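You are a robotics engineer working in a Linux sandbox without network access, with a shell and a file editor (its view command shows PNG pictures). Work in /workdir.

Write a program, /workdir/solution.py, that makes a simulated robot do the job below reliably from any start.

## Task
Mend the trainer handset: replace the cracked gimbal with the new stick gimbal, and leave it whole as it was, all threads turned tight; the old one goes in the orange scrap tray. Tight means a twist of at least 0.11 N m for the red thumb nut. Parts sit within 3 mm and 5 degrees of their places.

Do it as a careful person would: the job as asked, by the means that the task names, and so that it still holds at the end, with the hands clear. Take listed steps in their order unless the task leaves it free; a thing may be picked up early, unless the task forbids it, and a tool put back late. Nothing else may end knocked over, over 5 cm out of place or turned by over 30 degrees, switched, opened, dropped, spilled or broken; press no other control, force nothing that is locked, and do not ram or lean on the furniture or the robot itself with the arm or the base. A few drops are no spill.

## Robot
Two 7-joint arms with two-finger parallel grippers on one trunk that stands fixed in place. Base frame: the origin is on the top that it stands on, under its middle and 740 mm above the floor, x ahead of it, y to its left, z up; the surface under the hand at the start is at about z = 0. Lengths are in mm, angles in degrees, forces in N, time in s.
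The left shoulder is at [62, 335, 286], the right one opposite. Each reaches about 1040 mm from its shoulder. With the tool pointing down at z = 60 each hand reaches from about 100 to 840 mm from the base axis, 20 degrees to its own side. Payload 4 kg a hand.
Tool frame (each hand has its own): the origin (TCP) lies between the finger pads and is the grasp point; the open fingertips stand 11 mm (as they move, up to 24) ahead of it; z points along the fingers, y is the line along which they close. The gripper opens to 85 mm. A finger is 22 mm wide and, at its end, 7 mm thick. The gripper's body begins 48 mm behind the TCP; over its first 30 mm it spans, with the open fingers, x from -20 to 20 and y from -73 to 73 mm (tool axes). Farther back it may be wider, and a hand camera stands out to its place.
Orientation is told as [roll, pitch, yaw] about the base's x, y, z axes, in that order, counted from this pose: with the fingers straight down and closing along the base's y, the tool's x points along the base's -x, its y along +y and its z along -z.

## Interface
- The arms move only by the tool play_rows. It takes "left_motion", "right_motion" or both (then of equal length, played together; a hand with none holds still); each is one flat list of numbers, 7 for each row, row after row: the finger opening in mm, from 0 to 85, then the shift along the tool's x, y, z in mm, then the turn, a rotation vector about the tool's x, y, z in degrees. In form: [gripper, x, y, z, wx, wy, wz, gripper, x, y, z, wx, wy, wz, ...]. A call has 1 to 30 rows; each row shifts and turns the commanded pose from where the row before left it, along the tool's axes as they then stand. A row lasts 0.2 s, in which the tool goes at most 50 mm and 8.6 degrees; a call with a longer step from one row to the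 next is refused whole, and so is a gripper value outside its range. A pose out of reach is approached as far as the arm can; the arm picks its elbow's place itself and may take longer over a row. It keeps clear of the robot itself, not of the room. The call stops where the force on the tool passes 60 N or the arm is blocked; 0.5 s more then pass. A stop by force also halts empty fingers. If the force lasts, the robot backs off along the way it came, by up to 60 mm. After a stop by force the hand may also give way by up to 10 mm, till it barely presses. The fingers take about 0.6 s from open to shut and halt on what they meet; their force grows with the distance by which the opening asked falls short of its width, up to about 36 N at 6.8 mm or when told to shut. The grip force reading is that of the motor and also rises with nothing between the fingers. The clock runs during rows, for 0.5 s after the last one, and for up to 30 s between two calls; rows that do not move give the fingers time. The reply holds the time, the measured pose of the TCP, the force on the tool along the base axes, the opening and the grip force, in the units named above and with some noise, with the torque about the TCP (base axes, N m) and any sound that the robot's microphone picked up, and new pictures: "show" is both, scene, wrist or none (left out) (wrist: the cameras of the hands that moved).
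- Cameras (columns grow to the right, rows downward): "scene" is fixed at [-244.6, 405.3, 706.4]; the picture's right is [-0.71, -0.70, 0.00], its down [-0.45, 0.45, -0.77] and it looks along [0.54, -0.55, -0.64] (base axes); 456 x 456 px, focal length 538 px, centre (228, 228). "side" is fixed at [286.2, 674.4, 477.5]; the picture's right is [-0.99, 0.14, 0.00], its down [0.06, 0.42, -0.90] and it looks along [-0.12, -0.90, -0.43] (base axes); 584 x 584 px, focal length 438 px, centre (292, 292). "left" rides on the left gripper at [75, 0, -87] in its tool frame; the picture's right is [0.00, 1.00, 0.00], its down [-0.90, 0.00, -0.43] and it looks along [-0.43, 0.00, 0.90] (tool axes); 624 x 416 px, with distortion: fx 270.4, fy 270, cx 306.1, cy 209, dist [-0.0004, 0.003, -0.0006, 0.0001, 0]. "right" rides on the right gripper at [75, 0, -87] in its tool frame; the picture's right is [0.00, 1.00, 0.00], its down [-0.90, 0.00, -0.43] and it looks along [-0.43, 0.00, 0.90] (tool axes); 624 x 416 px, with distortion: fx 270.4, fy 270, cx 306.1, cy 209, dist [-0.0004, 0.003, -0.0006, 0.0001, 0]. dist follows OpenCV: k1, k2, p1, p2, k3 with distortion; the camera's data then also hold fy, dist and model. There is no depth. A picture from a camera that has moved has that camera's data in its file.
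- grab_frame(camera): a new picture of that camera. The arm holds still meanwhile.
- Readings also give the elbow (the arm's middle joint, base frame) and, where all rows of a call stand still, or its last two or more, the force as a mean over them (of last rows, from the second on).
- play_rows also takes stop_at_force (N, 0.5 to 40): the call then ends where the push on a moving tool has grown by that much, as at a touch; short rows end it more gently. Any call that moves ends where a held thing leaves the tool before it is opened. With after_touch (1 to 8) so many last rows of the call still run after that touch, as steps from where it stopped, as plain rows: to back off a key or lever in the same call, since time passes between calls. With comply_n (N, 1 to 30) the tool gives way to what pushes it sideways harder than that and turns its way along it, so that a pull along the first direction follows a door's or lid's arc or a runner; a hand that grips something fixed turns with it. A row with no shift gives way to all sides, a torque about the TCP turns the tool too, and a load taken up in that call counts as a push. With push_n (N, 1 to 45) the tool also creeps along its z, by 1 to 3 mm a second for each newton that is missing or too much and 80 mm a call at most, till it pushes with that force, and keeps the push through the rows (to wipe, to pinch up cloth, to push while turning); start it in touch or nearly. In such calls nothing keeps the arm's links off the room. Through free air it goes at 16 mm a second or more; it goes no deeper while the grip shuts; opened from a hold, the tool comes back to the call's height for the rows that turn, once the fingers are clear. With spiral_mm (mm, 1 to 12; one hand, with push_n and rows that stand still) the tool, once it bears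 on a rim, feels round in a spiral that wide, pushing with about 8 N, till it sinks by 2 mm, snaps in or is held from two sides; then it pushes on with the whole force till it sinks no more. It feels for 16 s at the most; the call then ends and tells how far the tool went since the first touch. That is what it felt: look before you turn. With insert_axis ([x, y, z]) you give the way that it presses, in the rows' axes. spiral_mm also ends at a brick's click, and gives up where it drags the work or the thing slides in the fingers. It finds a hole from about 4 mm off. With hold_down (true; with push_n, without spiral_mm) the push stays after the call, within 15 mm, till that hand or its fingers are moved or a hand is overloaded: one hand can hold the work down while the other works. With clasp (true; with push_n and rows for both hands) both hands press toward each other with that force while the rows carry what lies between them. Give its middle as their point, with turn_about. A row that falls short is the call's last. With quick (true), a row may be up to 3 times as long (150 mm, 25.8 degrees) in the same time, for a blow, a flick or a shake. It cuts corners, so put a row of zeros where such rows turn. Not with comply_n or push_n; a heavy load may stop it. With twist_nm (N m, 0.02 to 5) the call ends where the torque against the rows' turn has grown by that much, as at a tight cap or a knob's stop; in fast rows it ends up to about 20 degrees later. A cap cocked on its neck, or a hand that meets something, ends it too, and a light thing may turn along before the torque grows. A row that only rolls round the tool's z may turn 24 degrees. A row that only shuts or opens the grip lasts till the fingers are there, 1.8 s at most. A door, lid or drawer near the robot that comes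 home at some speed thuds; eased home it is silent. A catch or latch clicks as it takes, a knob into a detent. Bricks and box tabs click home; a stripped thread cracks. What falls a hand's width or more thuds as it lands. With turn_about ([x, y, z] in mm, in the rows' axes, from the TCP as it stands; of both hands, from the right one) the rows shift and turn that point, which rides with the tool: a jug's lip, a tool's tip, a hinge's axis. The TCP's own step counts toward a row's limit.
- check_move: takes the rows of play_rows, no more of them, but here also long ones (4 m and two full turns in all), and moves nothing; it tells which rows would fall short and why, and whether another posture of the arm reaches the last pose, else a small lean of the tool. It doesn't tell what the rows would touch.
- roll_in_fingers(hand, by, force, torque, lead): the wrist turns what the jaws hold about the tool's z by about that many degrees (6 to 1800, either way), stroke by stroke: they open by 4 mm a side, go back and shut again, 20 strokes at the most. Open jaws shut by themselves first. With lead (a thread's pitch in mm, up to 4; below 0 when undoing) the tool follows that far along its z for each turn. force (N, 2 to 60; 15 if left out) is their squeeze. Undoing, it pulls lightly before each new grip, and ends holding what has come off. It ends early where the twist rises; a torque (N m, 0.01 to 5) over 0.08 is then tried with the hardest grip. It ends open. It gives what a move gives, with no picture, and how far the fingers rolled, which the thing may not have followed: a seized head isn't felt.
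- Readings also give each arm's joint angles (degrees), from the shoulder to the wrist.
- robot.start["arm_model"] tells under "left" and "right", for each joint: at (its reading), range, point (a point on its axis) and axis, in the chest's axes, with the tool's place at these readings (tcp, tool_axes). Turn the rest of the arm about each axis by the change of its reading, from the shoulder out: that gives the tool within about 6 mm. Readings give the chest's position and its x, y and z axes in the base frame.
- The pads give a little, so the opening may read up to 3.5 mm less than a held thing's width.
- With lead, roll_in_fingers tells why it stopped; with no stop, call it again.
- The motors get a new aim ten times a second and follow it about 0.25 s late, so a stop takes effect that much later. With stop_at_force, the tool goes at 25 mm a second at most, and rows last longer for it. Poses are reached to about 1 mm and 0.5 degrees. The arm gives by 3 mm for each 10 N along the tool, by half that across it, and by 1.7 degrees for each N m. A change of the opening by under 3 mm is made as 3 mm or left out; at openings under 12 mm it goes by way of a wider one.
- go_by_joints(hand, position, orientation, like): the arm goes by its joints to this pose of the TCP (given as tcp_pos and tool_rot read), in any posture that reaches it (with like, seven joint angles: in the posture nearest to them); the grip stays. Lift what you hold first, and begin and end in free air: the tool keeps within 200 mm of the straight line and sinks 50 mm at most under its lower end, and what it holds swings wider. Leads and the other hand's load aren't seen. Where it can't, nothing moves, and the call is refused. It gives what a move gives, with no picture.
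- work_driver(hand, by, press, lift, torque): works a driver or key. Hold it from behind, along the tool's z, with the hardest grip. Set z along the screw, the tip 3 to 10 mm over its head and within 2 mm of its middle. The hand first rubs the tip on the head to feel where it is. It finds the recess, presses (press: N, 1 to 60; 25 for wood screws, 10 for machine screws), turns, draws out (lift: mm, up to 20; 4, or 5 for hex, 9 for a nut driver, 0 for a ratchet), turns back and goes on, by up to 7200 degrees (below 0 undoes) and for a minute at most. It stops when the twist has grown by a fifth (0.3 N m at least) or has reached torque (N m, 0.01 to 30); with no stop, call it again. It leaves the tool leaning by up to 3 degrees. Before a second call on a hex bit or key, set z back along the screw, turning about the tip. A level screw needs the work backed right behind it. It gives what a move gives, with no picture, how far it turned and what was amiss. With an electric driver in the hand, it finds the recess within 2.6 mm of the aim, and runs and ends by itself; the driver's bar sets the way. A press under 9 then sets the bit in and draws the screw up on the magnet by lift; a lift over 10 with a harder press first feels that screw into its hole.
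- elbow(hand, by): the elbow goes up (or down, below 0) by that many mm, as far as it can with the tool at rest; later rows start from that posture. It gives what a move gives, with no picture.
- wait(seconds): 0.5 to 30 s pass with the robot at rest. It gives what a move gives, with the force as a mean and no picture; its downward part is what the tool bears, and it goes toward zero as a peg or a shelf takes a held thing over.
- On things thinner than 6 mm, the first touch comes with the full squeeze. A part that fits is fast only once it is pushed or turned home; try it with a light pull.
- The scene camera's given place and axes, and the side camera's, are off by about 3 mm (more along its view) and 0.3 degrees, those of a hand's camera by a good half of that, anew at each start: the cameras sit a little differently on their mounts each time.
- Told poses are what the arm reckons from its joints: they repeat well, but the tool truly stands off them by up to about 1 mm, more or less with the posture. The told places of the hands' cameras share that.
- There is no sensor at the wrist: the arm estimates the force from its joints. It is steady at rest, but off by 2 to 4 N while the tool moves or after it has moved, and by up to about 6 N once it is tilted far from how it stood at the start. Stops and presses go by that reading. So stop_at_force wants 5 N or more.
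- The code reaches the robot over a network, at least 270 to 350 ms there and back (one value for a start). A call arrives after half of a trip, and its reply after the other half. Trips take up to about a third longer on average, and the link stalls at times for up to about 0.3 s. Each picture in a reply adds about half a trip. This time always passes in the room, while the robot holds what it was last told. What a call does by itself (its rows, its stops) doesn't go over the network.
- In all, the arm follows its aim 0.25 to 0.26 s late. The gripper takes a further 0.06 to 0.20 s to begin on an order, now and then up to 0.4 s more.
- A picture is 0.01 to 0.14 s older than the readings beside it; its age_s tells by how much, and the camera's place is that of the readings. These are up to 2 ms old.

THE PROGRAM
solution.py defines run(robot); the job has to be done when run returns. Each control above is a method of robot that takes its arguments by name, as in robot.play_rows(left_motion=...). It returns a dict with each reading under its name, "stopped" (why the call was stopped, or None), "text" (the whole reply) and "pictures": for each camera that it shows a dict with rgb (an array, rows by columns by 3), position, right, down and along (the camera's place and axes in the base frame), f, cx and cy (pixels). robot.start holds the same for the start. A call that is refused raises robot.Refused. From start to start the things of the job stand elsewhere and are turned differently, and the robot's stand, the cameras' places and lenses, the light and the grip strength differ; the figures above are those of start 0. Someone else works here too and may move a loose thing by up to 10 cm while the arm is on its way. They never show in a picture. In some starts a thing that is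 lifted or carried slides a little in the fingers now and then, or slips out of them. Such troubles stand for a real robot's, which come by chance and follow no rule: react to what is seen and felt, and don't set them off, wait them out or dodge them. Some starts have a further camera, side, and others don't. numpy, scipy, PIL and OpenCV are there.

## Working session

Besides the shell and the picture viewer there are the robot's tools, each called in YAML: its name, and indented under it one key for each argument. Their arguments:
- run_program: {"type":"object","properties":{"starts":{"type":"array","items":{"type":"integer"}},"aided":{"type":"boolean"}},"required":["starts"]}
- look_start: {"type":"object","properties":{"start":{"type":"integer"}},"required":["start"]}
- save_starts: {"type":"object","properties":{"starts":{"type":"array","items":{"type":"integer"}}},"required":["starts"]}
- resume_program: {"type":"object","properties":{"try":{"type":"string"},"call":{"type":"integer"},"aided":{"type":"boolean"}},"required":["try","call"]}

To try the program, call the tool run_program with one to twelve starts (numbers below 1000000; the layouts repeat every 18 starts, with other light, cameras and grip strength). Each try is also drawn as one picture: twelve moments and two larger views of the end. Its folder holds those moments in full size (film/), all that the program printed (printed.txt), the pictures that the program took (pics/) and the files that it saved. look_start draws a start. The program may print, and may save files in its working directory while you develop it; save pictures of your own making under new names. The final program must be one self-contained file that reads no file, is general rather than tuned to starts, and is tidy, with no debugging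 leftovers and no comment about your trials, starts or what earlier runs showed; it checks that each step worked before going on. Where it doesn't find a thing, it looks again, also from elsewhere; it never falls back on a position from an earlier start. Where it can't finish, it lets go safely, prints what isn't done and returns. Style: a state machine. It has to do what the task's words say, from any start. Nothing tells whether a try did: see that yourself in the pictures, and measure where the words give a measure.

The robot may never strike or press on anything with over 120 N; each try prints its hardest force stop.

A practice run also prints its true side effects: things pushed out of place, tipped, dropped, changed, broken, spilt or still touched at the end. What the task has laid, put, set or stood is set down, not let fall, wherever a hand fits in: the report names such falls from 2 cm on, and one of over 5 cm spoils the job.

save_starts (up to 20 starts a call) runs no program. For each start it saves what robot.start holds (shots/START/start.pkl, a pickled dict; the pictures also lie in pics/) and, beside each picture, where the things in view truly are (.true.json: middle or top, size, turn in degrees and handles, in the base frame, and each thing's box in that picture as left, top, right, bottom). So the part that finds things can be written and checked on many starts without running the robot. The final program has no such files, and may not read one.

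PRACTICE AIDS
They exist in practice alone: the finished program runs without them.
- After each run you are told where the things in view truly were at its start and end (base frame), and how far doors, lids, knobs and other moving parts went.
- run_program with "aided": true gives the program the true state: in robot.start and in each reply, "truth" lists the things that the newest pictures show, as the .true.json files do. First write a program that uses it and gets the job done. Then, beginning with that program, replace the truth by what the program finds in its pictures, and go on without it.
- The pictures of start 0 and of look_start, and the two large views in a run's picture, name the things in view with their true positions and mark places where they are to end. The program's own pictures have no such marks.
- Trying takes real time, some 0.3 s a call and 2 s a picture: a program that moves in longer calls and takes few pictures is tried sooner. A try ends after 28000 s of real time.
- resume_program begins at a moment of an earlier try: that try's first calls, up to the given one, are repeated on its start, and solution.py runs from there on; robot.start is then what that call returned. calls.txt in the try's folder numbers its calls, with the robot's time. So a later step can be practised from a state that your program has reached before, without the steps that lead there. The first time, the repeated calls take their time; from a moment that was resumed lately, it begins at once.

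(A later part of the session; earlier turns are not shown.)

run_program:
  starts: [48,9,13,16,10,3]
  aided: true

```text
start 48: the program ran to its end; ended at 1985 s after 775 calls; force stops 0; side effects: none; picture: runs/030_start48/film.png
truly, at the start (base frame, mm): blue handset body middle [289.0, 145.0, 27.0], turned -102.0 degrees; stick gimbal middle [286.0, 194.0, 40.0], turned -102.0 degrees; stick gimbal middle [167.0, 389.0, 26.0], turned 142.0 degrees; handset faceplate middle [276.0, 148.0, 48.0], turned -102.0 degrees; red thumb nut middle [226.0, 159.0, 48.0], turned -102.0 degrees; red thumb nut middle [326.0, 137.0, 48.0], turned -102.0 degrees; cracked gimbal middle [266.0, 102.0, 40.0], turned -102.0 degrees; orange scrap tray top [151.0, -130.0, 4.0], turned 97.0 degrees; leaflet middle [549.0, -20.0, 133.0], turned -103.0 degrees; orange scrap tray middle [151.0, -130.0, 15.0], turned -83.0 degrees
truly, at the end (base frame, mm): blue handset body middle [290.0, 147.0, 27.0], turned -102.0 degrees; stick gimbal middle [286.0, 196.0, 40.0], turned -102.0 degrees; stick gimbal middle [167.0, 389.0, 26.0], turned 142.0 degrees; handset faceplate middle [277.0, 151.0, 48.0], turned -102.0 degrees; red thumb nut middle [294.0, -51.0, 7.0], turned 55.0 degrees; red thumb nut middle [536.0, 429.0, 7.0], turned 123.0 degrees; cracked gimbal middle [267.0, 105.0, 40.0], turned -102.0 degrees; orange scrap tray top [151.0, -130.0, 4.0], turned 97.0 degrees; leaflet middle [549.0, -20.0, 133.0], turned -103.0 degrees; orange scrap tray middle [151.0, -130.0, 15.0], turned -83.0 degrees
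LIFT_PLATE: d
FIT_PLATE: d
LIFT_PLATE: d
LIFT_PLATE: something has slipped out of the left hand
FIT_PLATE: d
LIFT_PLATE: d
LIFT_PLATE: something has slipped out of the left hand
LIFT_PLATE: something has slipped out of the left hand
FIT_PLATE: d
The handset is mended.
sim 1984 real 2705 calls 775

start 9: the program ran to its end; ended at 2092 s after 783 calls; force stops 0; side effects: none; picture: runs/030_start9/film.png
truly, at the start (base frame, mm): blue handset body middle [328.0, 126.0, 27.0], turned -97.0 degrees; stick gimbal middle [320.0, 174.0, 40.0], turned -97.0 degrees; stick gimbal middle [135.0, -22.0, 26.0], turned -58.0 degrees; handset faceplate middle [315.0, 127.0, 48.0], turned -97.0 degrees; red thumb nut middle [264.0, 134.0, 48.0], turned -97.0 degrees; red thumb nut middle [365.0, 121.0, 48.0], turned -97.0 degrees; cracked gimbal middle [309.0, 81.0, 40.0], turned -97.0 degrees; orange scrap tray top [220.0, -147.0, 4.0], turned 86.0 degrees; leaflet middle [543.0, 191.0, 133.0], turned -91.0 degrees; orange scrap tray middle [220.0, -147.0, 15.0], turned -94.0 degrees
truly, at the end (base frame, mm): blue handset body middle [327.0, 126.0, 27.0], turned -97.0 degrees; stick gimbal middle [319.0, 174.0, 40.0], turned -97.0 degrees; stick gimbal middle [135.0, -22.0, 26.0], turned -58.0 degrees; handset faceplate middle [313.0, 128.0, 48.0], turned -97.0 degrees; red thumb nut middle [343.0, -14.0, 7.0], turned 56.0 degrees; red thumb nut middle [445.0, -155.0, 7.0], turned 42.0 degrees; cracked gimbal middle [307.0, 82.0, 40.0], turned -97.0 degrees; orange scrap tray top [220.0, -147.0, 4.0], turned 86.0 degrees; leaflet middle [543.0, 191.0, 133.0], turned -91.0 degrees; orange scrap tray middle [220.0, -147.0, 15.0], turned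 -94.0 degrees
UNDO_NUTS: something has slipped out of the left hand
LIFT_PLATE: d
FIT_PLATE: d
LIFT_PLATE: d
LIFT_PLATE: something has slipped out of the left hand
LIFT_PLATE: something has slipped out of the left hand
FIT_PLATE: d
FIT_PLATE: something has slipped out of the left hand
LIFT_PLATE: d
FIT_PLATE: d
FIT_PLATE: something has slipped out of the left hand
The handset is mended.
sim 2091 real 2830 calls 783

start 13: the program ran to its end; ended at 1836 s after 757 calls; force stops 0; side effects: none; picture: runs/030_start13/film.png
truly, at the start (base frame, mm): blue handset body middle [315.0, 60.0, 27.0], turned -73.0 degrees; stick gimbal middle [288.0, 101.0, 40.0], turned -73.0 degrees; stick gimbal middle [382.0, 284.0, 26.0], turned -69.0 degrees; handset faceplate middle [302.0, 56.0, 48.0], turned -73.0 degrees; red thumb nut middle [253.0, 41.0, 48.0], turned -73.0 degrees; red thumb nut middle [351.0, 71.0, 48.0], turned -73.0 degrees; cracked gimbal middle [316.0, 11.0, 40.0], turned -73.0 degrees; orange scrap tray top [186.0, -176.0, 4.0], turned 108.0 degrees; leaflet middle [606.0, 62.0, 133.0], turned -94.0 degrees; orange scrap tray middle [186.0, -176.0, 15.0], turned -72.0 degrees
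truly, at the end (base frame, mm): blue handset body middle [313.0, 60.0, 27.0], turned -73.0 degrees; stick gimbal middle [286.0, 101.0, 40.0], turned -73.0 degrees; stick gimbal middle [382.0, 284.0, 26.0], turned -69.0 degrees; handset faceplate middle [300.0, 55.0, 48.0], turned -73.0 degrees; red thumb nut middle [160.0, -20.0, 7.0], turned 83.0 degrees; red thumb nut middle [353.0, 407.0, 7.0], turned 145.0 degrees; cracked gimbal middle [314.0, 11.0, 40.0], turned -73.0 degrees; orange scrap tray top [186.0, -176.0, 4.0], turned 108.0 degrees; orange scrap tray middle [186.0, -176.0, 15.0], turned -72.0 degrees; leaflet middle [606.0, 62.0, 133.0], turned -94.0 degrees
LIFT_PLATE: d
FIT_PLATE: d
FIT_PLATE: something has slipped out of the left hand
LIFT_PLATE: d
FIT_PLATE: d
LIFT_PLATE: d
FIT_PLATE: d
The handset is mended.
sim 1835 real 2403 calls 756

start 16: the program ran to its end; ended at 2098 s after 830 calls; force stops 0; side effects: none; picture: runs/030_start16/film.png
truly, at the start (base frame, mm): blue handset body middle [232.0, 16.0, 27.0], turned 23.0 degrees; stick gimbal middle [194.0, -15.0, 40.0], turned 23.0 degrees; stick gimbal middle [85.0, 154.0, 26.0], turned 54.0 degrees; handset faceplate middle [237.0, 4.0, 48.0], turned 23.0 degrees; red thumb nut middle [257.0, -43.0, 48.0], turned 23.0 degrees; red thumb nut middle [217.0, 51.0, 48.0], turned 23.0 degrees; cracked gimbal middle [280.0, 23.0, 40.0], turned 23.0 degrees; orange scrap tray top [255.0, 336.0, 4.0], turned -141.0 degrees; orange scrap tray middle [255.0, 336.0, 15.0], turned 39.0 degrees
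truly, at the end (base frame, mm): blue handset body middle [231.0, 14.0, 27.0], turned 25.0 degrees; stick gimbal middle [194.0, -18.0, 40.0], turned 25.0 degrees; stick gimbal middle [85.0, 154.0, 26.0], turned 54.0 degrees; handset faceplate middle [237.0, 1.0, 48.0], turned 25.0 degrees; red thumb nut middle [205.0, -184.0, 7.0], turned -178.0 degrees; red thumb nut middle [99.0, -140.0, 7.0], turned -153.0 degrees; cracked gimbal middle [280.0, 21.0, 40.0], turned 25.0 degrees; orange scrap tray top [255.0, 336.0, 4.0], turned -141.0 degrees; orange scrap tray middle [255.0, 336.0, 15.0], turned 39.0 degrees
LIFT_PLATE: d
LIFT_PLATE: the left hand did not get through: stopped in row 5 (left hand): the force on the tool changed by as much as was asked; the commanded pose now lies on the row's line, as far along as the tool got
FIT_PLATE: d
LIFT_PLATE: d
FIT_PLATE: d
LIFT_PLATE: d
FIT_PLATE: d
LIFT_PLATE: d
FIT_PLATE: d
The handset is mended.
sim 2097 real 2751 calls 830

start 10: the program ran to its end; ended at 1547 s after 652 calls; force stops 0; side effects: none; picture: runs/030_start10/film.png
truly, at the start (base frame, mm): blue handset body middle [283.0, -60.0, 27.0], turned -129.0 degrees; stick gimbal middle [302.0, -15.0, 40.0], turned -129.0 degrees; stick gimbal middle [177.0, 120.0, 26.0], turned 65.0 degrees; handset faceplate middle [272.0, -52.0, 48.0], turned -129.0 degrees; red thumb nut middle [233.0, -20.0, 48.0], turned -129.0 degrees; red thumb nut middle [312.0, -83.0, 48.0], turned -129.0 degrees; cracked gimbal middle [243.0, -88.0, 40.0], turned -129.0 degrees; orange scrap tray top [252.0, -329.0, 4.0], turned 99.0 degrees; leaflet middle [548.0, -85.0, 133.0], turned -86.0 degrees; orange scrap tray middle [252.0, -329.0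, 15.0], turned -81.0 degrees
truly, at the end (base frame, mm): blue handset body middle [239.0, -9.0, 27.0], turned -118.0 degrees; stick gimbal middle [249.0, 38.0, 40.0], turned -118.0 degrees; stick gimbal middle [174.0, 120.0, 26.0], turned 66.0 degrees; handset faceplate middle [536.0, 368.0, 13.0], turned -61.0 degrees; red thumb nut middle [99.0, -141.0, 7.0], turned 62.0 degrees; red thumb nut middle [174.0, -201.0, 7.0], turned 66.0 degrees; cracked gimbal middle [206.0, -44.0, 40.0], turned -118.0 degrees; orange scrap tray top [252.0, -329.0, 4.0], turned 99.0 degrees; leaflet middle [478.0, 459.0, 133.0], turned -172.0 degrees
TE: the handset is not where it was
FIT_PLATE: the faceplate has moved
FIT_PLATE: the left hand did not get through: stopped in row 9 (left hand): the force on the tool changed by as much as was asked; the commanded pose now lies on the row's line, as far along as the tool got
FIT_PLATE: the left hand did not get through: stopped in row 8 (left hand): the force on the tool changed by as much as was asked; the commanded pose now lies on the row's line, as far along as the tool got
FIT_PLATE: the left hand did not get through: stopped in row 9 (left hand): the force on the tool changed by as much as was asked; the commanded pose now lies on the row's line, as far along as the tool got
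FIT_PLATE: the left hand did not get through: stopped in row 8 (left hand): the force on the tool changed by as much as was asked; the commanded pose now lies on the row's line, as far along as the tool got
FIT_PLATE: the left hand did not get through: stopped in row 8 (left hand): the force on the tool changed by as much as was asked; the commanded pose now lies on the row's line, as far along as the tool got
FIT_PLATE: the left hand did not get through: stopped in row 9 (left hand): the force on the tool changed by as much as was asked; the commanded pose now lies on the row's line, as far along as the tool got
FIT_PLATE: the left hand did not get through: stopped in row 8 (left hand): the force on the tool changed by as much as was asked; the commanded pose now lies on the row's line, as far along as the tool got
FIT_PLATE: the left hand did not get through: stopped in row 8 (left hand): the force on the tool changed by as much as was asked; the commanded pose now lies on the row's line, as far along as the tool got
FIT_PLATE: the left hand did not get through: stopped in row 9 (left hand): the force on the tool changed by as much as was asked; the commanded pose now lies on the row's line, as far along as the tool got
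FIT_PLATE: the left hand did not get through: stopped in row 9 (left hand): the force on the tool changed by as much as was asked; the commanded pose now lies on the row's line, as far along as the tool got
FIT_PLATE: the left hand did not get through: stopped in row 9 (left hand): the force on the tool changed by as much as was asked; the commanded pose now lies on the row's line, as far along as the tool got
Not done: put the faceplate back; put the thumb nuts back and tighten them; leave the handset where it was; check the work
sim 1547 real 2146 calls 652

start 3: the program ran to its end; ended at 1847 s after 793 calls; force stops 0; side effects: none; picture: runs/030_start3/film.png
truly, at the start (base frame, mm): blue handset body middle [204.0, 162.0, 27.0], turned -110.0 degrees; stick gimbal middle [207.0, 211.0, 40.0], turned -110.0 degrees; stick gimbal middle [148.0, 345.0, 26.0], turned 12.0 degrees; handset faceplate middle [191.0, 167.0, 48.0], turned -110.0 degrees; red thumb nut middle [143.0, 184.0, 48.0], turned -110.0 degrees; red thumb nut middle [239.0, 149.0, 48.0], turned -110.0 degrees; cracked gimbal middle [175.0, 122.0, 40.0], turned -110.0 degrees; orange scrap tray top [187.0, -194.0, 4.0], turned 111.0 degrees; leaflet middle [531.0, 208.0, 133.0], turned -97.0 degrees; orange scrap tray middle [187.0, -194.0, 15.0], turned -69.0 degrees
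truly, at the end (base frame, mm): blue handset body middle [202.0, 164.0, 27.0], turned -110.0 degrees; stick gimbal middle [205.0, 213.0, 40.0], turned -110.0 degrees; stick gimbal middle [148.0, 345.0, 26.0], turned 12.0 degrees; handset faceplate middle [326.0, 476.0, 10.0], turned -46.0 degrees; red thumb nut middle [25.0, 145.0, 7.0], turned 122.0 degrees; red thumb nut middle [236.0, -33.0, 7.0], turned 60.0 degrees; cracked gimbal middle [173.0, 124.0, 40.0], turned -110.0 degrees; orange scrap tray top [187.0, -194.0, 4.0], turned 111.0 degrees; leaflet middle [531.0, 214.0, 133.0], turned -97.0 degrees
LIFT_PLATE: d
FIT_PLATE: d
LIFT_PLATE: d
FIT_PLATE: d
LIFT_PLATE: d
FIT_PLATE: d
LIFT_PLATE: d
LIFT_PLATE: something has slipped out of the right hand
FIT_PLATE: d
FIT_PLATE: no arm can move the faceplate
FIT_PLATE: no arm can move the faceplate
FIT_PLATE: no arm can move the faceplate
FIT_PLATE: no arm can move the faceplate
FIT_PLATE: no arm can move the faceplate
FIT_PLATE: no arm can move the faceplate
FIT_PLATE: no arm can move the faceplate
FIT_PLATE: no arm can move the faceplate
FIT_PLATE: no arm can move the faceplate
FIT_PLATE: no arm can move the faceplate
FIT_PLATE: no arm can move the faceplate
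FIT_PLATE: no arm can move the faceplate
Not done: put the faceplate back; put the thumb nuts back and tighten them; leave the handset where it was; check the work
sim 1847 real 2587 calls 793
```

View /workdir/runs/030_start10/film.png

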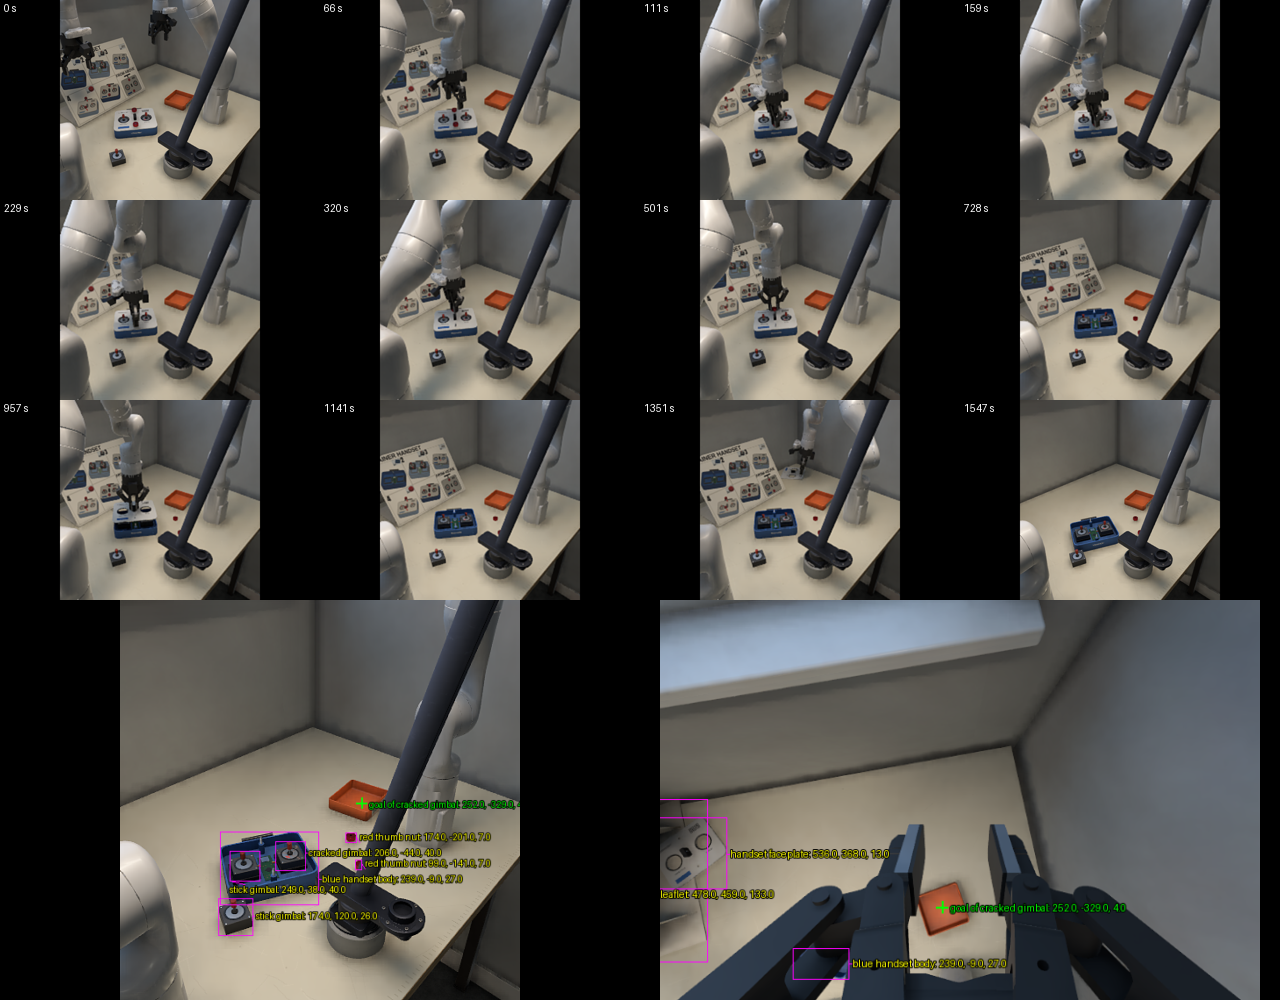

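```bash
cd /workdir; cat runs/030_start10/printed.txt | cut -c1-90 | head -8; grep -E "=====|DROP|!!|rescue|set_down|plan ->|TRUE (leaf|handset face|blue)|pick_up" runs/030_start10/log.txt | cut -c1-170 | sed -n '14,70p'
```

```text
LIFT_PLATE: d
FIT_PLATE: d
LIFT_PLATE: d
FIT_PLATE: d
FIT_PLATE: the faceplate has moved
FIT_PLATE: the handset is not where it was
FIT_PLATE: the faceplate has moved
FIT_PLATE: the left hand did not get through: stopped in row 9 (left hand): the force on t
 294.5 c155 plan -> (78.10,left,<0.0 0.0 68.7 y-90.0>,<340.0 220.0 -38.0 y-89.3>)
 321.4 c167       TRUE handset faceplate [273.0, -51.0, 48.0] y-129.0 t0
 423.1 c209       TRUE handset faceplate [273.0, -52.0, 48.0] y-129.0 t0
 502.7 c292  plan -> (71.89,left,<0.0 0.0 27.3 y-84.6>,<175.0 -200.0 0.0 y-148.0>)
 502.7 c292  set_down <175.0 -200.0 0.0 y-148.0>
 531.0 c301 ===== LIFT_PLATE real 962
 531.0 c301 plan -> (78.15,left,<0.0 0.0 68.7 y-90.0>,<340.0 220.0 -38.0 y-89.5>)
 531.0 c301 pick_up faceplate (78.15,left,<0.0 0.0 68.7 y-90.0>,<340.0 220.0 -38.0 y-89.5>)
 544.7 c310 set_down <340.0 220.0 -38.0 y-89.5>
 547.9 c311  DROP faceplate at <-16.9 -7.8 42.0 y2.6>
 549.6 c312  !! d
 564.2 c318       TRUE handset faceplate [276.0, -40.0, 63.0] y-127.0 t11
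 636.9 c333   rescue faceplate 2.50 230
 636.9 c333   rescue -> (107.98,left,<0.0 0.0 68.7 y-90.0>,<385.0 310.0 -38.0 y-70.1>)
 636.9 c333   pick_up faceplate (107.98,left,<0.0 0.0 68.7 y-90.0>,<385.0 310.0 -38.0 y-70.1>)
 664.7 c341   set_down <385.0 310.0 -38.0 y-70.1>
 691.1 c350       TRUE handset faceplate [385.0, 310.0, 10.0] y-70.0 t0
 710.2 c356 ===== LIFT_PLATE real 1169
 710.2 c356 ===== FIT_PLATE real 1169
 710.2 c356  plan -> (26.84,left,<0.0 0.0 68.7 y-90.0>,<273.4 -51.1 0.0 y-128.7>)
 710.2 c356  pick_up faceplate (26.84,left,<0.0 0.0 68.7 y-90.0>,<273.4 -51.1 0.0 y-128.7>)
 733.2 c366   DROP faceplate at <-123.2 -48.6 42.0 y20.5>
 737.8 c367   !! d
 737.8 c367  !! d
 752.7 c373       TRUE handset faceplate [316.0, 93.0, 34.0] y-107.0 t16
 823.9 c388   rescue faceplate 2.50 230
 823.9 c388   rescue -> (94.65,left,<0.0 0.0 68.7 y-90.0>,<430.0 280.0 -38.0 y-115.2>)
 823.9 c388   pick_up faceplate (94.65,left,<0.0 0.0 68.7 y-90.0>,<430.0 280.0 -38.0 y-115.2>)
 853.2 c396       TRUE handset faceplate [316.0, 94.0, 34.0] y-107.0 t16
 853.2 c396   set_down <430.0 280.0 -38.0 y-115.2>
 879.2 c405       TRUE handset faceplate [431.0, 279.0, 10.0] y-115.0 t0
 898.0 c411 ===== FIT_PLATE real 1376
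 898.0 c411  plan -> (30.36,left,<0.0 0.0 68.7 y-90.0>,<273.4 -51.1 0.0 y-128.7>)
 898.0 c411  pick_up faceplate (30.36,left,<0.0 0.0 68.7 y-90.0>,<273.4 -51.1 0.0 y-128.7>)
 920.7 c420      TRUE handset faceplate [431.0, 280.0, 10.0] y-115.0 t0
 928.0 c423       TRUE handset faceplate [272.0, -52.0, 90.0] y-129.0 t0
 930.4 c425       TRUE handset faceplate [272.0, -51.0, 68.0] y-129.0 t0
 940.6 c431 ===== LIFT_PLATE real 1433
 940.6 c431 plan -> (86.59,left,<0.0 0.0 68.7 y-90.0>,<385.0 310.0 -38.0 y-72.0>)
 940.6 c431 pick_up faceplate (86.59,left,<0.0 0.0 68.7 y-90.0>,<385.0 310.0 -38.0 y-72.0>)
 953.5 c440 set_down <385.0 310.0 -38.0 y-72.0>
 956.6 c441  DROP faceplate at <-92.1 -37.3 42.0 y15.1>
 959.2 c442  !! d
 973.9 c448       TRUE handset faceplate [300.0, 86.0, 35.0] y-109.0 t17
1045.1 c463   rescue faceplate 2.50 230
1045.1 c463   rescue -> (88.70,left,<0.0 0.0 68.7 y-90.0>,<490.0 295.0 -38.0 y-66.3>)
1045.1 c463   pick_up faceplate (88.70,left,<0.0 0.0 68.7 y-90.0>,<490.0 295.0 -38.0 y-66.3>)
1074.0 c471   set_down <490.0 295.0 -38.0 y-66.3>
1101.1 c480       TRUE handset faceplate [491.0, 294.0, 10.0] y-66.0 t0
1120.2 c486 ===== LIFT_PLATE real 1636
1120.2 c486 ===== FIT_PLATE real 1636
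1120.2 c486  plan -> (35.18,left,<0.0 0.0 68.7 y-90.0>,<273.2 -50.6 0.0 y-129.3>)
1120.2 c486  pick_up faceplate (35.18,left,<0.0 0.0 68.7 y-90.0>,<273.2 -50.6 0.0 y-129.3>)
1146.1 c497   DROP faceplate at <-47.8 -48.4 42.0 y7.5>
1149.9 c498   !! d
1149.9 c498  !! d
1165.4 c504       TRUE handset faceplate [235.0, 37.0, 43.0] y-112.0 t22
```

```bash
cd /workdir; awk '$2>="c504" && $2<"c575" && length($2)==4' runs/030_start10/log.txt | grep -vE " look (left|right)|travel|go_b|search|spot| fit " | sed -E 's/ j3.*j7 -?[0-9]+//; s/ M [-0-9.]+//' | cut -c1-190 | head -90; tail -30 runs/030_start10/printed.txt | grep -iE "side|effect|hardest" | head
```

```text
1165.4 c504       TRUE stick gimbal [175.0, 120.0, 26.0] y66.0 t0
1165.4 c504       TRUE handset faceplate [235.0, 37.0, 43.0] y-112.0 t22
1224.8 c515     . play l 1  [238.1, 36.2, 150.8] [0.1, 0.0, 72.3] F [1.4, -1.2, -2.5] w 85.1  
1237.0 c519   find_fallen -> (.,.,.,.)
1237.0 c519   may_stay faceplate
1237.0 c519   may_stay -> False
1237.0 c519   rescue faceplate 2.50 230
1237.0 c519   rescue -> (218.36,right,<0.0 0.0 68.7 y90.0>,<505.0 -470.0 -38.0 y125.4>)
1237.0 c519   pick_up faceplate (218.36,right,<0.0 0.0 68.7 y90.0>,<505.0 -470.0 -38.0 y125.4>)
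1237.0 c519    approach right faceplate <0.0 0.0 68.7 y90.0>
1248.4 c520      . play l 1  [238.1, 36.0, 150.2] [0.1, 0.0, -99.0] F [0.5, -0.1, -2.2] w 85.1  
1268.2 c524     . play r 1  [222.9, 48.4, 149.8] [-7.4, -21.3, -18.8] F [-3.3, -0.9, -0.7] w 32.5  
1271.9 c525     . play r 14 [12] [222.4, 48.2, 84.2] [-7.5, -21.3, -18.8] F [-2.3, -0.8, 0.3] w 32.5  
1273.0 c526     . play r 1 [12] [222.4, 48.3, 84.5] [-7.4, -21.3, -18.8] F [-2.3, -0.9, 0.2] w 32.5  
1274.9 c527     . play r 5 [12] [229.3, 42.8, 64.3] [-7.4, -21.3, -18.8] F [0.1, -1.0, -0.3] w 32.5  
1276.8 c528    . play r 1  [229.2, 42.7, 64.4] [-7.4, -21.3, -18.7] F [-0.9, -1.9, 2.3] w 12.0  
1276.8 c529   set_down <505.0 -470.0 -38.0 y125.4>
1276.8 c529    carry <505.0 -470.0 -38.0 y125.4>
1281.2 c530     . play r 14  [229.6, 43.2, 144.5] [-7.4, -21.2, -18.8] F [-1.4, 0.1, -2.8] w 12.0  
1288.2 c531     . play r 30  [421.5, -422.8, 79.4] [-1.0, -2.7, -128.0] F [-0.6, -0.5, -2.6] w 12.0  
1290.3 c532     . play r 6  [504.9, -470.7, 44.3] [-0.1, 0.2, -144.7] F [-1.3, -1.4, -1.2] w 12.0  
1290.3 c532    lower <505.0 -470.0 -38.0 y125.4>
1293.5 c533     . play r 13 [6] [505.4, -470.2, 33.0] [-0.1, -0.1, -144.7] F [-1.2, -1.1, 0.9] w 12.0 STOP stopped in row 11 (right hand): the force on the tool changed by as much as was ask
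1295.1 c534     . play r 5 [6] [505.4, -470.0, 33.0] [0.0, -0.1, -144.7] F [-1.7, -0.9, 0.2] w 12.0 STOP stopped in row 4 (right hand): the force on the tool changed by as much as was asked;
1295.1 c534    lower -> 2.30
1295.1 c534    release <505.0 -470.0 -38.0 y125.4>
1296.3 c535     . play r 1  [505.4, -470.0, 32.9] [0.0, -0.1, -144.6] F [-1.4, -1.1, 0.5] w 32.5  
1297.9 c536     . play r 4  [505.0, -470.3, 54.8] [0.1, -0.1, -144.6] F [-0.5, -1.6, 0.5] w 32.5  
1299.5 c537     . play r 4  [504.6, -469.8, 149.9] [0.1, 0.1, -144.6] F [-0.8, -2.2, -1.6] w 32.5  
1299.5 c537   find_fallen faceplate
1312.5 c539    . play r 1  [504.9, -469.9, 225.0] [0.0, 0.1, 22.7] F [-0.3, -1.1, 1.1] w 85.1  
1312.5 c540       TRUE stick gimbal [174.0, 120.0, 26.0] y66.0 t0
1312.5 c540       TRUE handset faceplate [506.0, -470.0, 10.0] y125.0 t0
1331.3 c546    may_stay faceplate
1331.3 c546    may_stay -> True
1331.3 c546   find_fallen -> (.,.,.,.)
1331.3 c546   may_stay faceplate
1331.3 c546   may_stay -> True
1331.3 c546 ===== FIT_PLATE real 1876
1331.3 c546 fetch faceplate (<0.0 0.0 68.7 y90.0>,<0.0 0.0 68.7 y-90.0>) . (left) left
1331.3 c546  plan -> (74.82,left,<0.0 0.0 68.7 y-90.0>,<273.2 -50.6 0.0 y-129.3>)
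1331.3 c546  plan -> (71.71,left,<0.0 0.0 68.7 y-90.0>,<273.2 -50.6 0.0 y-129.3>)
1331.3 c546  plan -> (69.97,left,<0.0 0.0 68.7 y-90.0>,<273.2 -50.6 0.0 y-129.3>)
1331.3 c546  plan -> (67.07,left,<0.0 0.0 68.7 y-90.0>,<273.2 -50.6 0.0 y-129.3>)
1331.3 c546  plan -> (72.60,left,<0.0 0.0 68.7 y-90.0>,<273.2 -50.6 0.0 y-129.3>)
1331.3 c546  plan -> (67.07,left,<0.0 0.0 68.7 y-90.0>,<273.2 -50.6 0.0 y-129.3>)
1331.3 c546  plan -> (87.84,left,<0.0 0.0 68.7 y-90.0>,<273.2 -50.6 0.0 y-129.3>)
1331.3 c546  plan -> (69.20,left,<0.0 0.0 68.7 y-90.0>,<273.2 -50.6 0.0 y-129.3>)
1331.3 c546  plan -> (72.98,left,<0.0 0.0 68.7 y-90.0>,<273.2 -50.6 0.0 y-129.3>)
1331.3 c546  plan -> (70.93,left,<0.0 0.0 68.7 y-90.0>,<273.2 -50.6 0.0 y-129.3>)
1331.3 c546  plan -> (70.96,left,<0.0 0.0 68.7 y-90.0>,<273.2 -50.6 0.0 y-129.3>)
1331.3 c546  plan -> (78.09,left,<0.0 0.0 68.7 y-90.0>,<273.2 -50.6 0.0 y-129.3>)
1331.3 c546  plan -> (68.99,left,<0.0 0.0 68.7 y-90.0>,<273.2 -50.6 0.0 y-129.3>)
1331.3 c546  plan -> (102.88,left,<0.0 0.0 68.7 y-90.0>,<273.2 -50.6 0.0 y-129.3>)
1331.3 c546  plan -> (74.26,left,<0.0 0.0 68.7 y-90.0>,<273.2 -50.6 0.0 y-129.3>)
1331.3 c546  plan -> (71.15,left,<0.0 0.0 68.7 y-90.0>,<273.2 -50.6 0.0 y-129.3>)
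1331.3 c546  plan -> (324.91,right,<0.0 4.3 70.2 y90.0 t10.0>,<445.0 280.0 -38.0 y155.4>)
1331.3 c546  pick_up faceplate (324.91,right,<0.0 4.3 70.2 y90.0 t10.0>,<445.0 280.0 -38.0 y155.4>)
1331.3 c546   approach right faceplate <0.0 4.3 70.2 y90.0 t10.0>
1345.8 c548    . play r 1  [498.1, -474.9, 149.6] [0.1, 10.1, -144.7] F [-1.3, -1.1, 0.3] w 32.5  
1351.2 c550    . play r 20 [12] [500.3, -474.6, 54.2] [0.0, 10.0, -144.7] F [-0.7, -2.9, -0.7] w 32.5  
1351.2 c551       TRUE handset faceplate [588.0, -489.0, 10.0] y125.0 t0
1351.2 c551    !! the faceplate has moved
1351.2 c551   !! the faceplate has moved
1351.2 c551  !! the faceplate has moved
1351.2 c551 recover
1353.2 c552  . play r 1  [500.3, -474.6, 54.2] [0.1, 10.1, -144.7] F [-0.7, -2.8, -0.7] w 44.5  
1355.0 c553  . play r 4  [500.1, -474.6, 150.8] [0.1, 10.1, -144.7] F [0.1, -1.8, -0.3] w 44.5  
1355.0 c553 ===== FIT_PLATE real 1904
1355.0 c553 fetch faceplate (<0.0 0.0 68.7 y90.0>,<0.0 0.0 68.7 y-90.0>) . (left) left
1355.0 c553  plan -> (74.82,left,<0.0 0.0 68.7 y-90.0>,<273.2 -50.6 0.0 y-129.3>)
1355.0 c553  plan -> (71.72,left,<0.0 0.0 68.7 y-90.0>,<273.2 -50.6 0.0 y-129.3>)
1355.0 c553  plan -> (69.97,left,<0.0 0.0 68.7 y-90.0>,<273.2 -50.6 0.0 y-129.3>)
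1355.0 c553  plan -> (69.53,left,<0.0 0.0 68.7 y-90.0>,<273.2 -50.6 0.0 y-129.3>)
1355.0 c553  plan -> (67.07,left,<0.0 0.0 68.7 y-90.0>,<273.2 -50.6 0.0 y-129.3>)
1355.0 c553  plan -> (67.07,left,<0.0 0.0 68.7 y-90.0>,<273.2 -50.6 0.0 y-129.3>)
1355.0 c553  plan -> (73.10,left,<0.0 0.0 68.7 y-90.0>,<273.2 -50.6 0.0 y-129.3>)
1355.0 c553  plan -> (69.20,left,<0.0 0.0 68.7 y-90.0>,<273.2 -50.6 0.0 y-129.3>)
1355.0 c553  plan -> (72.98,left,<0.0 0.0 68.7 y-90.0>,<273.2 -50.6 0.0 y-129.3>)
1355.0 c553  plan -> (69.59,left,<0.0 0.0 68.7 y-90.0>,<273.2 -50.6 0.0 y-129.3>)
1355.0 c553  plan -> (78.09,left,<0.0 0.0 68.7 y-90.0>,<273.2 -50.6 0.0 y-129.3>)
1355.0 c553  plan -> (68.99,left,<0.0 0.0 68.7 y-90.0>,<273.2 -50.6 0.0 y-129.3>)
1355.0 c553  plan -> (102.88,left,<0.0 0.0 68.7 y-90.0>,<273.2 -50.6 0.0 y-129.3>)
1355.0 c553  plan -> (74.26,left,<0.0 0.0 68.7 y-90.0>,<273.2 -50.6 0.0 y-129.3>)
1355.0 c553  plan -> (72.22,left,<0.0 0.0 68.7 y-90.0>,<273.2 -50.6 0.0 y-129.3>)
1355.0 c553  plan -> (617.52,right,<0.0 0.0 68.7 y90.0>,<340.0 220.0 -38.0 y159.9>)
1355.0 c553  pick_up faceplate (617.52,right,<0.0 0.0 68.7 y90.0>,<340.0 220.0 -38.0 y159.9>)
1355.0 c553   approach right faceplate <0.0 0.0 68.7 y90.0>
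1364.5 c555    . play r 1  [588.8, -489.7, 150.1] [-0.2, -0.1, -144.8] F [-0.7, -1.3, -0.5] w 32.5  
1369.9 c557    . play r 20 [12] [588.9, -489.4, 52.1] [-0.2, -0.1, -144.8] F [1.3, -2.5, -0.8] w 32.5  
```

```bash
cd /workdir; grep -E "=====|DROP|!!|rescue ->|TRUE (leaf|handset face)|pick_up" runs/030_start3/log.txt | cut -c1-150 | awk '$1>640' | grep -v "^.*=====.*LIFT" | head -64; echo; for r in 022 028; do grep -h "pick_up" runs/${r}_*/log.txt | sed -E 's/.*pick_up ([a-z ]+) \(([0-9.]+),.*/\2 \1/' | sort -rn | head -8 | tr '\n' ';'; echo; done; cat dev/t_plan.py
```

```text
 690.9 c400       TRUE handset faceplate [400.0, -141.0, 10.0] y-156.0 t0
 709.2 c406 ===== FIT_PLATE real 1241
 709.2 c406  pick_up faceplate (41.09,right,<0.0 0.0 68.7 y90.0>,<188.6 169.1 0.0 y-110.0>)
 728.3 c416   DROP faceplate at <77.5 54.8 42.0 y-12.3>
 733.0 c417   !! d
 733.0 c417  !! d
 749.9 c423       TRUE handset faceplate [223.0, 61.0, 47.0] y-125.0 t13
 820.6 c438   rescue -> (110.70,right,<0.0 0.0 68.7 y90.0>,<385.0 -140.0 -38.0 y-162.3>)
 820.6 c438   pick_up faceplate (110.70,right,<0.0 0.0 68.7 y90.0>,<385.0 -140.0 -38.0 y-162.3>)
 843.0 c446       TRUE handset faceplate [223.0, 60.0, 47.0] y-125.0 t13
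 873.0 c456       TRUE handset faceplate [385.0, -141.0, 10.0] y-162.0 t0
 891.5 c462 ===== FIT_PLATE real 1457
 891.5 c462  pick_up faceplate (39.13,right,<0.0 0.0 68.7 y90.0>,<188.6 169.1 0.0 y-110.0>)
 915.5 c474       TRUE handset faceplate [188.0, 169.0, 90.0] y-110.0 t0
 917.8 c476       TRUE handset faceplate [189.0, 169.0, 68.0] y-110.0 t0
 928.2 c482 pick_up faceplate (114.45,right,<0.0 0.0 68.7 y90.0>,<400.0 -140.0 -38.0 y-156.6>)
 944.2 c492  DROP faceplate at <157.9 194.1 -10.0 y-31.7>
 948.5 c493  !! d
 966.4 c499       TRUE handset faceplate [310.0, -34.0, 18.0] y-140.0 t5
1036.3 c514   rescue -> (63.68,right,<0.0 0.0 68.7 y90.0>,<550.0 -260.0 -38.0 y177.5>)
1036.3 c514   pick_up faceplate (63.68,right,<0.0 0.0 68.7 y90.0>,<550.0 -260.0 -38.0 y177.5>)
1090.0 c531       TRUE handset faceplate [550.0, -261.0, 10.0] y177.0 t0
1107.3 c537 ===== FIT_PLATE real 1714
1107.3 c537  pick_up faceplate (43.93,right,<0.0 0.0 68.7 y90.0>,<188.8 169.4 0.0 y-110.2>)
1125.9 c547   DROP faceplate at <151.2 181.1 -10.0 y-30.1>
1130.3 c548   !! d
1130.3 c548  !! d
1147.6 c554       TRUE handset faceplate [319.0, -53.0, 18.0] y-142.0 t6
1217.9 c569   rescue -> (63.71,right,<0.0 0.0 68.7 y90.0>,<550.0 -260.0 -38.0 y178.4>)
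1217.9 c569   pick_up faceplate (63.71,right,<0.0 0.0 68.7 y90.0>,<550.0 -260.0 -38.0 y178.4>)
1242.2 c577       TRUE handset faceplate [319.0, -54.0, 18.0] y-142.0 t6
1270.0 c586       TRUE handset faceplate [550.0, -261.0, 10.0] y179.0 t0
1287.3 c592 ===== FIT_PLATE real 1922
1287.3 c592  pick_up faceplate (41.43,right,<0.0 0.0 68.7 y90.0>,<188.8 169.4 0.0 y-110.2>)
1312.6 c604       TRUE handset faceplate [189.0, 169.0, 90.0] y-110.0 t0
1314.8 c606       TRUE handset faceplate [189.0, 168.0, 68.0] y-110.0 t0
1324.7 c612 pick_up faceplate (119.66,right,<0.0 0.0 68.7 y90.0>,<580.0 -245.0 -38.0 y-176.7>)
1340.8 c622  DROP faceplate at <168.8 163.8 6.0 y-25.1>
1344.7 c623  !! d
1362.8 c629       TRUE handset faceplate [283.0, -47.0, 19.0] y-135.0 t8
1434.1 c644   rescue -> (92.79,right,<0.0 0.0 68.7 y90.0>,<580.0 -350.0 -38.0 y169.8>)
1434.1 c644   pick_up faceplate (92.79,right,<0.0 0.0 68.7 y90.0>,<580.0 -350.0 -38.0 y169.8>)
1458.5 c652       TRUE handset faceplate [283.0, -46.0, 19.0] y-135.0 t8
1487.4 c662       TRUE handset faceplate [581.0, -351.0, 10.0] y170.0 t0
1500.9 c668 ===== FIT_PLATE real 2180
1500.9 c668  pick_up faceplate (93.94,right,<0.0 0.0 68.7 y90.0>,<189.0 169.2 0.0 y-110.5>)
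1517.7 c678   DROP faceplate at <158.7 249.6 -10.0 y-36.4>
1522.8 c679   !! d
1522.8 c679  !! d
1540.0 c685       TRUE handset faceplate [370.0, -80.0, 10.0] y-148.0 t0
1540.0 c685       TRUE leaflet [531.0, 214.0, 133.0] y-97.0 t0
1558.3 c691 ===== FIT_PLATE real 2242
1558.3 c691  pick_up faceplate (91.13,right,<0.0 0.0 68.7 y90.0>,<189.0 169.2 0.0 y-110.5>)
1584.0 c703       TRUE handset faceplate [190.0, 169.0, 104.0] y-110.0 t0
1586.8 c705       TRUE handset faceplate [190.0, 168.0, 68.0] y-110.0 t0
1596.4 c711     TRUE handset faceplate [190.0, 169.0, 48.0] y-110.0 t0
1596.4 c711 pick_up faceplate (150.95,right,<0.0 0.0 68.7 y90.0>,<580.0 -350.0 -38.0 y127.1>)
1612.1 c721  DROP faceplate at <33.4 28.6 42.0 y-7.5>
1613.5 c722  !! d
1620.7 c725     !! something has slipped out of the right hand
1620.7 c725    !! something has slipped out of the right hand
1620.7 c725   !! something has slipped out of the right hand
1620.7 c725  !! something has slipped out of the right hand
1638.3 c731       TRUE handset faceplate [382.0, -109.0, 10.0] y-157.0 t0

271.26 new gimbal;253.26 cracked gimbal;237.28 new gimbal;216.69 new gimbal;147.81 faceplate;141.86 faceplate;141.44 cracked gimbal;136.29 faceplate;
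233.06 new gimbal;185.65 cracked gimbal;183.59 new gimbal;157.44 new gimbal;155.59 faceplate;137.52 faceplate;132.99 new gimbal;123.84 faceplate;
exec(open('/workdir/dev/v.py').read())
class Fake:
    def __init__(s,n): s.start=pickle.load(open(f'/workdir/shots/{n}/start.pkl','rb'))
def fp(p): return f'{p.arm.hand[0]} c{p.cost:.0f} lean{p.hold.tilt:.0f} {p.goal.p[:2].round()}' if p else 'NONE'
def info(j,p,part):
    pl=j.planner; way=pl.route(p.arm,part,p.hold,part.pose,p.goal)[1]
    return '(r%.0f e%.0f)'%(min(pl.gaps(p.arm,w,load=(part,p.hold))[1] for w in way),pl.table.elbow_room(p.arm.elbow_track(p.arm.posture(part.pose@p.hold),way)))
class Dry(Job):
    def look_round(s):
        s.overviews=[v for v in survey_views(s.n) if 'left' in v.name or 'right' in v.name]; s.planner.map_table(s.overviews)
        for a in s.arms: a.stowed=True
    def more_overviews(s,near): s.out+=f' MORE{len(s.planner.lookouts(near))}'; return iter(())
    def pick_up(s,part,plan):
        s.out+=f' | {part.name[:4]} '+fp(plan); s.held=part; s.out+=info(s,plan,part); part.put(part.pose)
        for a in s.arms: a.stowed=a is not plan.arm
    def set_down(s,goal): s.held.put(goal)
ims=[]
for n in (list(map(int,sys.argv[1:])) or LAY):
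    t0=time.time(); j=Dry(Fake(n)); j.n=n; j.out=str(n); pl=j.planner; H=j.handset
    try:
        j.survey(); j.out+=f' w{np.round([j.workload(a) for a in j.arms])}'
        j.make_room(); j.out+=f' main {j.main.hand} w{j.workload(j.main):.0f} y{wrap(H.pose.yaw-j.origin.yaw):.0f}'
        for a in j.arms: a.stowed=a is not j.main
        j.out+=' vp'+''.join(str(len(pl.viewpoints(a,q.pose.p,h))) for a,q,h in ((j.main,H,HOVER),(j.main,H,HOVER+25),(j.arms[0],j.tray,200),(j.arms[1],j.tray,200)))
        for nut in j.nuts:
            st=j.nut_stroke(nut,nut.pose); j.out+=f' {st.middle:.0f}/{st.half:.0f}'; hold=nut.pose.inverse()@j.at_nut(nut,st.middle); nut.put(nut.pose)
            pl.booked={j.plate:j.plate_plan(j.main).goal.p}
            p=pl.plan(nut,nut.pose,[hold],pl.resting(nut,nut.pose,pl.free_spots(nut,nut.pose.p,j.main)),[j.main]); j.out+=' c%.0f'%p.cost+info(j,p,nut)+'@'+str((H.pose.inverse()@p.goal).p[:2].round()); nut.put(p.goal)
        j.lift_plate()
        old,new,tray=j.old,j.new,j.tray
        p=j.fetch(old,old.holds(LEANS),lambda *_:[(0, tray.pose @ Pose.level(0, 0, TRAY_FLOOR, yaw)) for yaw in range(0, 360, 45)],j.arms,j.main); old.put(tray.pose.inverse()@p.goal,tray)
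        p=j.fetch(new,new.holds(),lambda arm,hold:[(0, H.pose @ pocket(1, yaw - hold.yaw)) for yaw in (0, 180)],[j.main],j.main)
    except Setback as e: j.out+=' !! '+str(e)
    print(j.out,'%.0fs'%(time.time()-t0))
    tb=pl.table; im=np.dstack([(tb.room>0)*120+(tb.indoors>0)*50]*3).astype(np.uint8)
    for part,c in zip(pl.parts,((0,0,255),(255,255,255),(255,128,0),(0,0,0),(0,0,0),(0,255,0),(255,0,0),(255,0,0))):
        if part.place: cv2.polylines(im,[cv2.convexHull(np.array([tb.cell(q)[::-1] for q in part.pose.at(part.hull)]))],True,c,1)
    for d in pl.feet: cv2.circle(im,tb.cell(d)[::-1],9,(255,255,0),1)
    im=np.ascontiguousarray(im[::-1,::-1][30:-30,30:-30]); cv2.putText(im,str(n),(3,14),0,.5,(255,255,0)); ims.append(im)
sheet(ims,5)
```

```bash
cd /workdir; grep -E "!!|rescue ->|TRUE (leaf|handset face)|pick_up|plan ->" runs/030_start3/log.txt | cut -c1-150 | awk '$1>1630' | head -14; (python dev/t_plan.py 0 1 2 3 22 5 6 7 8 > /tmp/p1.txt &  python dev/t_plan.py 9 10 11 12 13 14 15 16 17 > /tmp/p2.txt; wait); cat /tmp/p1.txt /tmp/p2.txt > /tmp/plan_before.txt; sed -E 's/@\[[^]]*\]//g; s/ vp[0-9]+//' /tmp/plan_before.txt | cut -c1-420
```

```text
1638.3 c731       TRUE handset faceplate [382.0, -109.0, 10.0] y-157.0 t0
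1656.7 c737  plan -> (55.87,right,<0.0 0.0 68.7 y90.0>,<189.3 169.3 0.0 y-110.3>)
1656.7 c737  pick_up faceplate (55.87,right,<0.0 0.0 68.7 y90.0>,<189.3 169.3 0.0 y-110.3>)
1679.6 c748   !! d
1679.6 c748  !! d
1696.3 c754       TRUE handset faceplate [270.0, 31.0, 31.0] y-129.0 t17
1767.9 c769   rescue -> (179.53,left,<0.0 0.0 68.7 y-90.0>,<325.0 475.0 -38.0 y-45.3>)
1767.9 c769   pick_up faceplate (179.53,left,<0.0 0.0 68.7 y-90.0>,<325.0 475.0 -38.0 y-45.3>)
1801.5 c778       TRUE handset faceplate [271.0, 31.0, 31.0] y-129.0 t17
1828.5 c787       TRUE handset faceplate [326.0, 476.0, 10.0] y-46.0 t0
1846.9 c793  !! no arm can move the faceplate
1846.9 c793  !! no arm can move the faceplate
1846.9 c793  !! no arm can move the faceplate
1846.9 c793  !! no arm can move the faceplate
0 w[6. 9.] MORE6 main right w9 y0 0/140 c68(r23 e200) 0/140 c89(r24 e220) | face r c72 lean0 [295. 175.](r39 e220) | crac r c31 lean0 [ 334. -306.](r103 e245) | new  r c84 lean10 [145.  70.](r128 e165) | new  r c46 lean0 [ 292. -110.](r120 e180) 30s
1 w[96. 98.] | hand r c35 lean0 [213. -29.](r182 e172) MORE8 main left w27 y0 0/110 c70(r69 e142) 0/140 c51(r120 e205) | face l c126 lean0 [355. 280.](r109 e170) | crac l c21 lean0 [ 221. -293.](r186 e180) | new  l c31 lean0 [212. -76.](r137 e180) 19s
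2 w[inf inf] | hand r c46 lean0 [257. 285.](r34 e195) MORE5 main right w18 y0 0/140 c89(r17 e120) 0/140 c87(r23 e140) | face r c78 lean0 [235.  25.](r46 e205) | crac r c208 lean0 [115. 145.](r143 e220) | crac l c117 lean10 [ 45. 528.](r62 e140) | new  l c200 lean30 [ 85. 145.](r80 e255) | new  r c78 lean0 [223. 318.](r143 e265) 42s
3 w[inf 34.] MORE8 main right w34 y0 -60/80 c65(r64 e97) 0/140 c43(r130 e190) | face r c116 lean0 [ 400. -155.](r14 e174) | crac r c101 lean0 [340.  10.](r39 e161) | crac l c37 lean0 [ 186. -193.](r39 e195) | new  l c237 lean30 [265. 325.](r56 e300) | new  r c54 lean0 [176. 125.](r138 e152) 47s
22 w[117. 104.] | hand l c35 lean0 [205.  43.](r99 e250) MORE8 main left w24 y0 0/140 c89(r31 e220) 0/140 c78(r72 e165) | face l c125 lean0 [370. 385.](r32 e245) | crac l c21 lean0 [ 190. -168.](r164 e245) | new  r c64 lean0 [325. 190.](r52 e295) | new  l c59 lean0 [192.  -2.](r37 e285) 33s
5 w[5. 7.] MORE8 main right w7 y0 0/140 c74(r66 e215) 0/140 c81(r44 e205) | face r c82 lean0 [250. 265.](r80 e240) | crac r c26 lean0 [ 321. -225.](r140 e245) | new  r c55 lean0 [295. -34.](r156 e165) 17s
6 w[inf inf] | hand r c63 lean10 [ 313. -485.](r98 e122) MORE4 main right w29 y0 0/100 c47(r161 e143) 0/130 c74(r121 e160) | face r c69 lean0 [ 415. -695.](r60 e132) | crac r c22 lean0 [ 483. -365.](r65 e174) | new  r c26 lean0 [ 358. -473.](r28 e230) 16s
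7 w[inf inf] | hand r c34 lean0 [223.  -9.](r115 e180) MORE8 main right w19 y0 0/130 c61(r119 e145) 0/140 c55(r173 e184) | face r c126 lean0 [ 580. -305.](r18 e171) | crac r c41 lean0 [ 297. -249.](r133 e185) | new  r c32 lean0 [260. -38.](r165 e186) 21s
8 w[8. 5.] MORE7 main right w5 y0 0/140 c35(r152 e145) 0/140 c59(r39 e230) | face r c122 lean0 [ 505. -305.](r21 e200) | crac r c29 lean0 [ 251. -174.](r187 e175) | new  r c27 lean0 [255.  45.](r202 e170) 18s
9 w[7. 6.] MORE8 main left w7 y0 0/140 c60(r44 e225) 0/140 c65(r19 e285) | face l c85 lean0 [325. 475.](r14 e235) | crac l c26 lean0 [ 222. -147.](r100 e220) | new  l c118 lean10 [205. -20.](r182 e200) | new  l c27 lean0 [312.  81.](r100 e210) 30s
10 w[8. 5.] MORE7 main left w8 y0 0/140 c56(r177 e183) 0/140 c70(r128 e220) | face l c76 lean0 [340. 205.](r43 e240) | crac l c35 lean0 [ 252. -330.](r180 e230) | new  l c44 lean0 [244. -89.](r196 e200) 17s
11 w[15. inf] MORE6 main left w15 y0 0/110 c54(r22 e80) 0/140 c103(r44 e205) | face l c148 lean0 [340. 220.](r16 e180) | crac l c92 lean0 [ 400. -200.](r45 e190) | crac r c38 lean0 [ 341. -345.](r45 e250) | new  l c52 lean0 [ 220. -194.](r149 e170) 37s
12 w[19.  5.] MORE5 main left w19 y0 0/140 c67(r105 e165) 0/140 c68(r62 e230) | face l c74 lean0 [355. 385.](r113 e188) | crac l c25 lean0 [ 151. -131.](r153 e175) | new  l c165 lean30 [265. 550.](r68 e165) | new  l c41 lean0 [268. 102.](r123 e190) 37s
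13 w[6. 7.] MORE9 main left w6 y0 0/140 c57(r187 e162) 0/140 c83(r131 e220) | face l c101 lean0 [ 385. -185.](r46 e215) | crac l c25 lean0 [ 186. -175.](r162 e172) | new  l c33 lean0 [316.  12.](r88 e245) 19s
14 w[97. 96.] | hand l c32 lean0 [212. -36.](r72 e210) MORE8 main right w27 y0 0/130 c75(r44 e190) 0/140 c81(r109 e235) | face r c153 lean0 [ 295. -515.](r16 e195) | crac r c24 lean0 [ 376. -309.](r42 e200) | new  r c49 lean0 [195. -79.](r151 e180) 20s
15 w[41. 58.] MORE8 main left w41 y0 0/100 c51(r182 e140) 0/140 c75(r83 e163) | face l c93 lean0 [340. 190.](r43 e162) | crac l c22 lean0 [ 411. -117.](r53 e175) | new  l c78 lean0 [219. -72.](r8 e110) 17s
16 w[ 9. 83.] MORE6 main left w9 y0 0/140 c32(r20 e237) 0/140 c68(r140 e258) | face l c70 lean0 [445. 145.](r72 e265) | crac r c62 lean0 [256. 337.](r132 e90) | new  r c115 lean0 [295. 190.](r77 e171) | new  l c54 lean0 [281.  24.](r132 e272) 26s
17 w[16. 24.] MORE6 main right w24 y0 0/120 c75(r29 e138) 0/140 c45(r133 e155) | face r c137 lean0 [ 445. -425.](r88 e155) | crac r c44 lean0 [ 299. -270.](r145 e176) | new  r c34 lean0 [233. -95.](r109 e180) 17s
```

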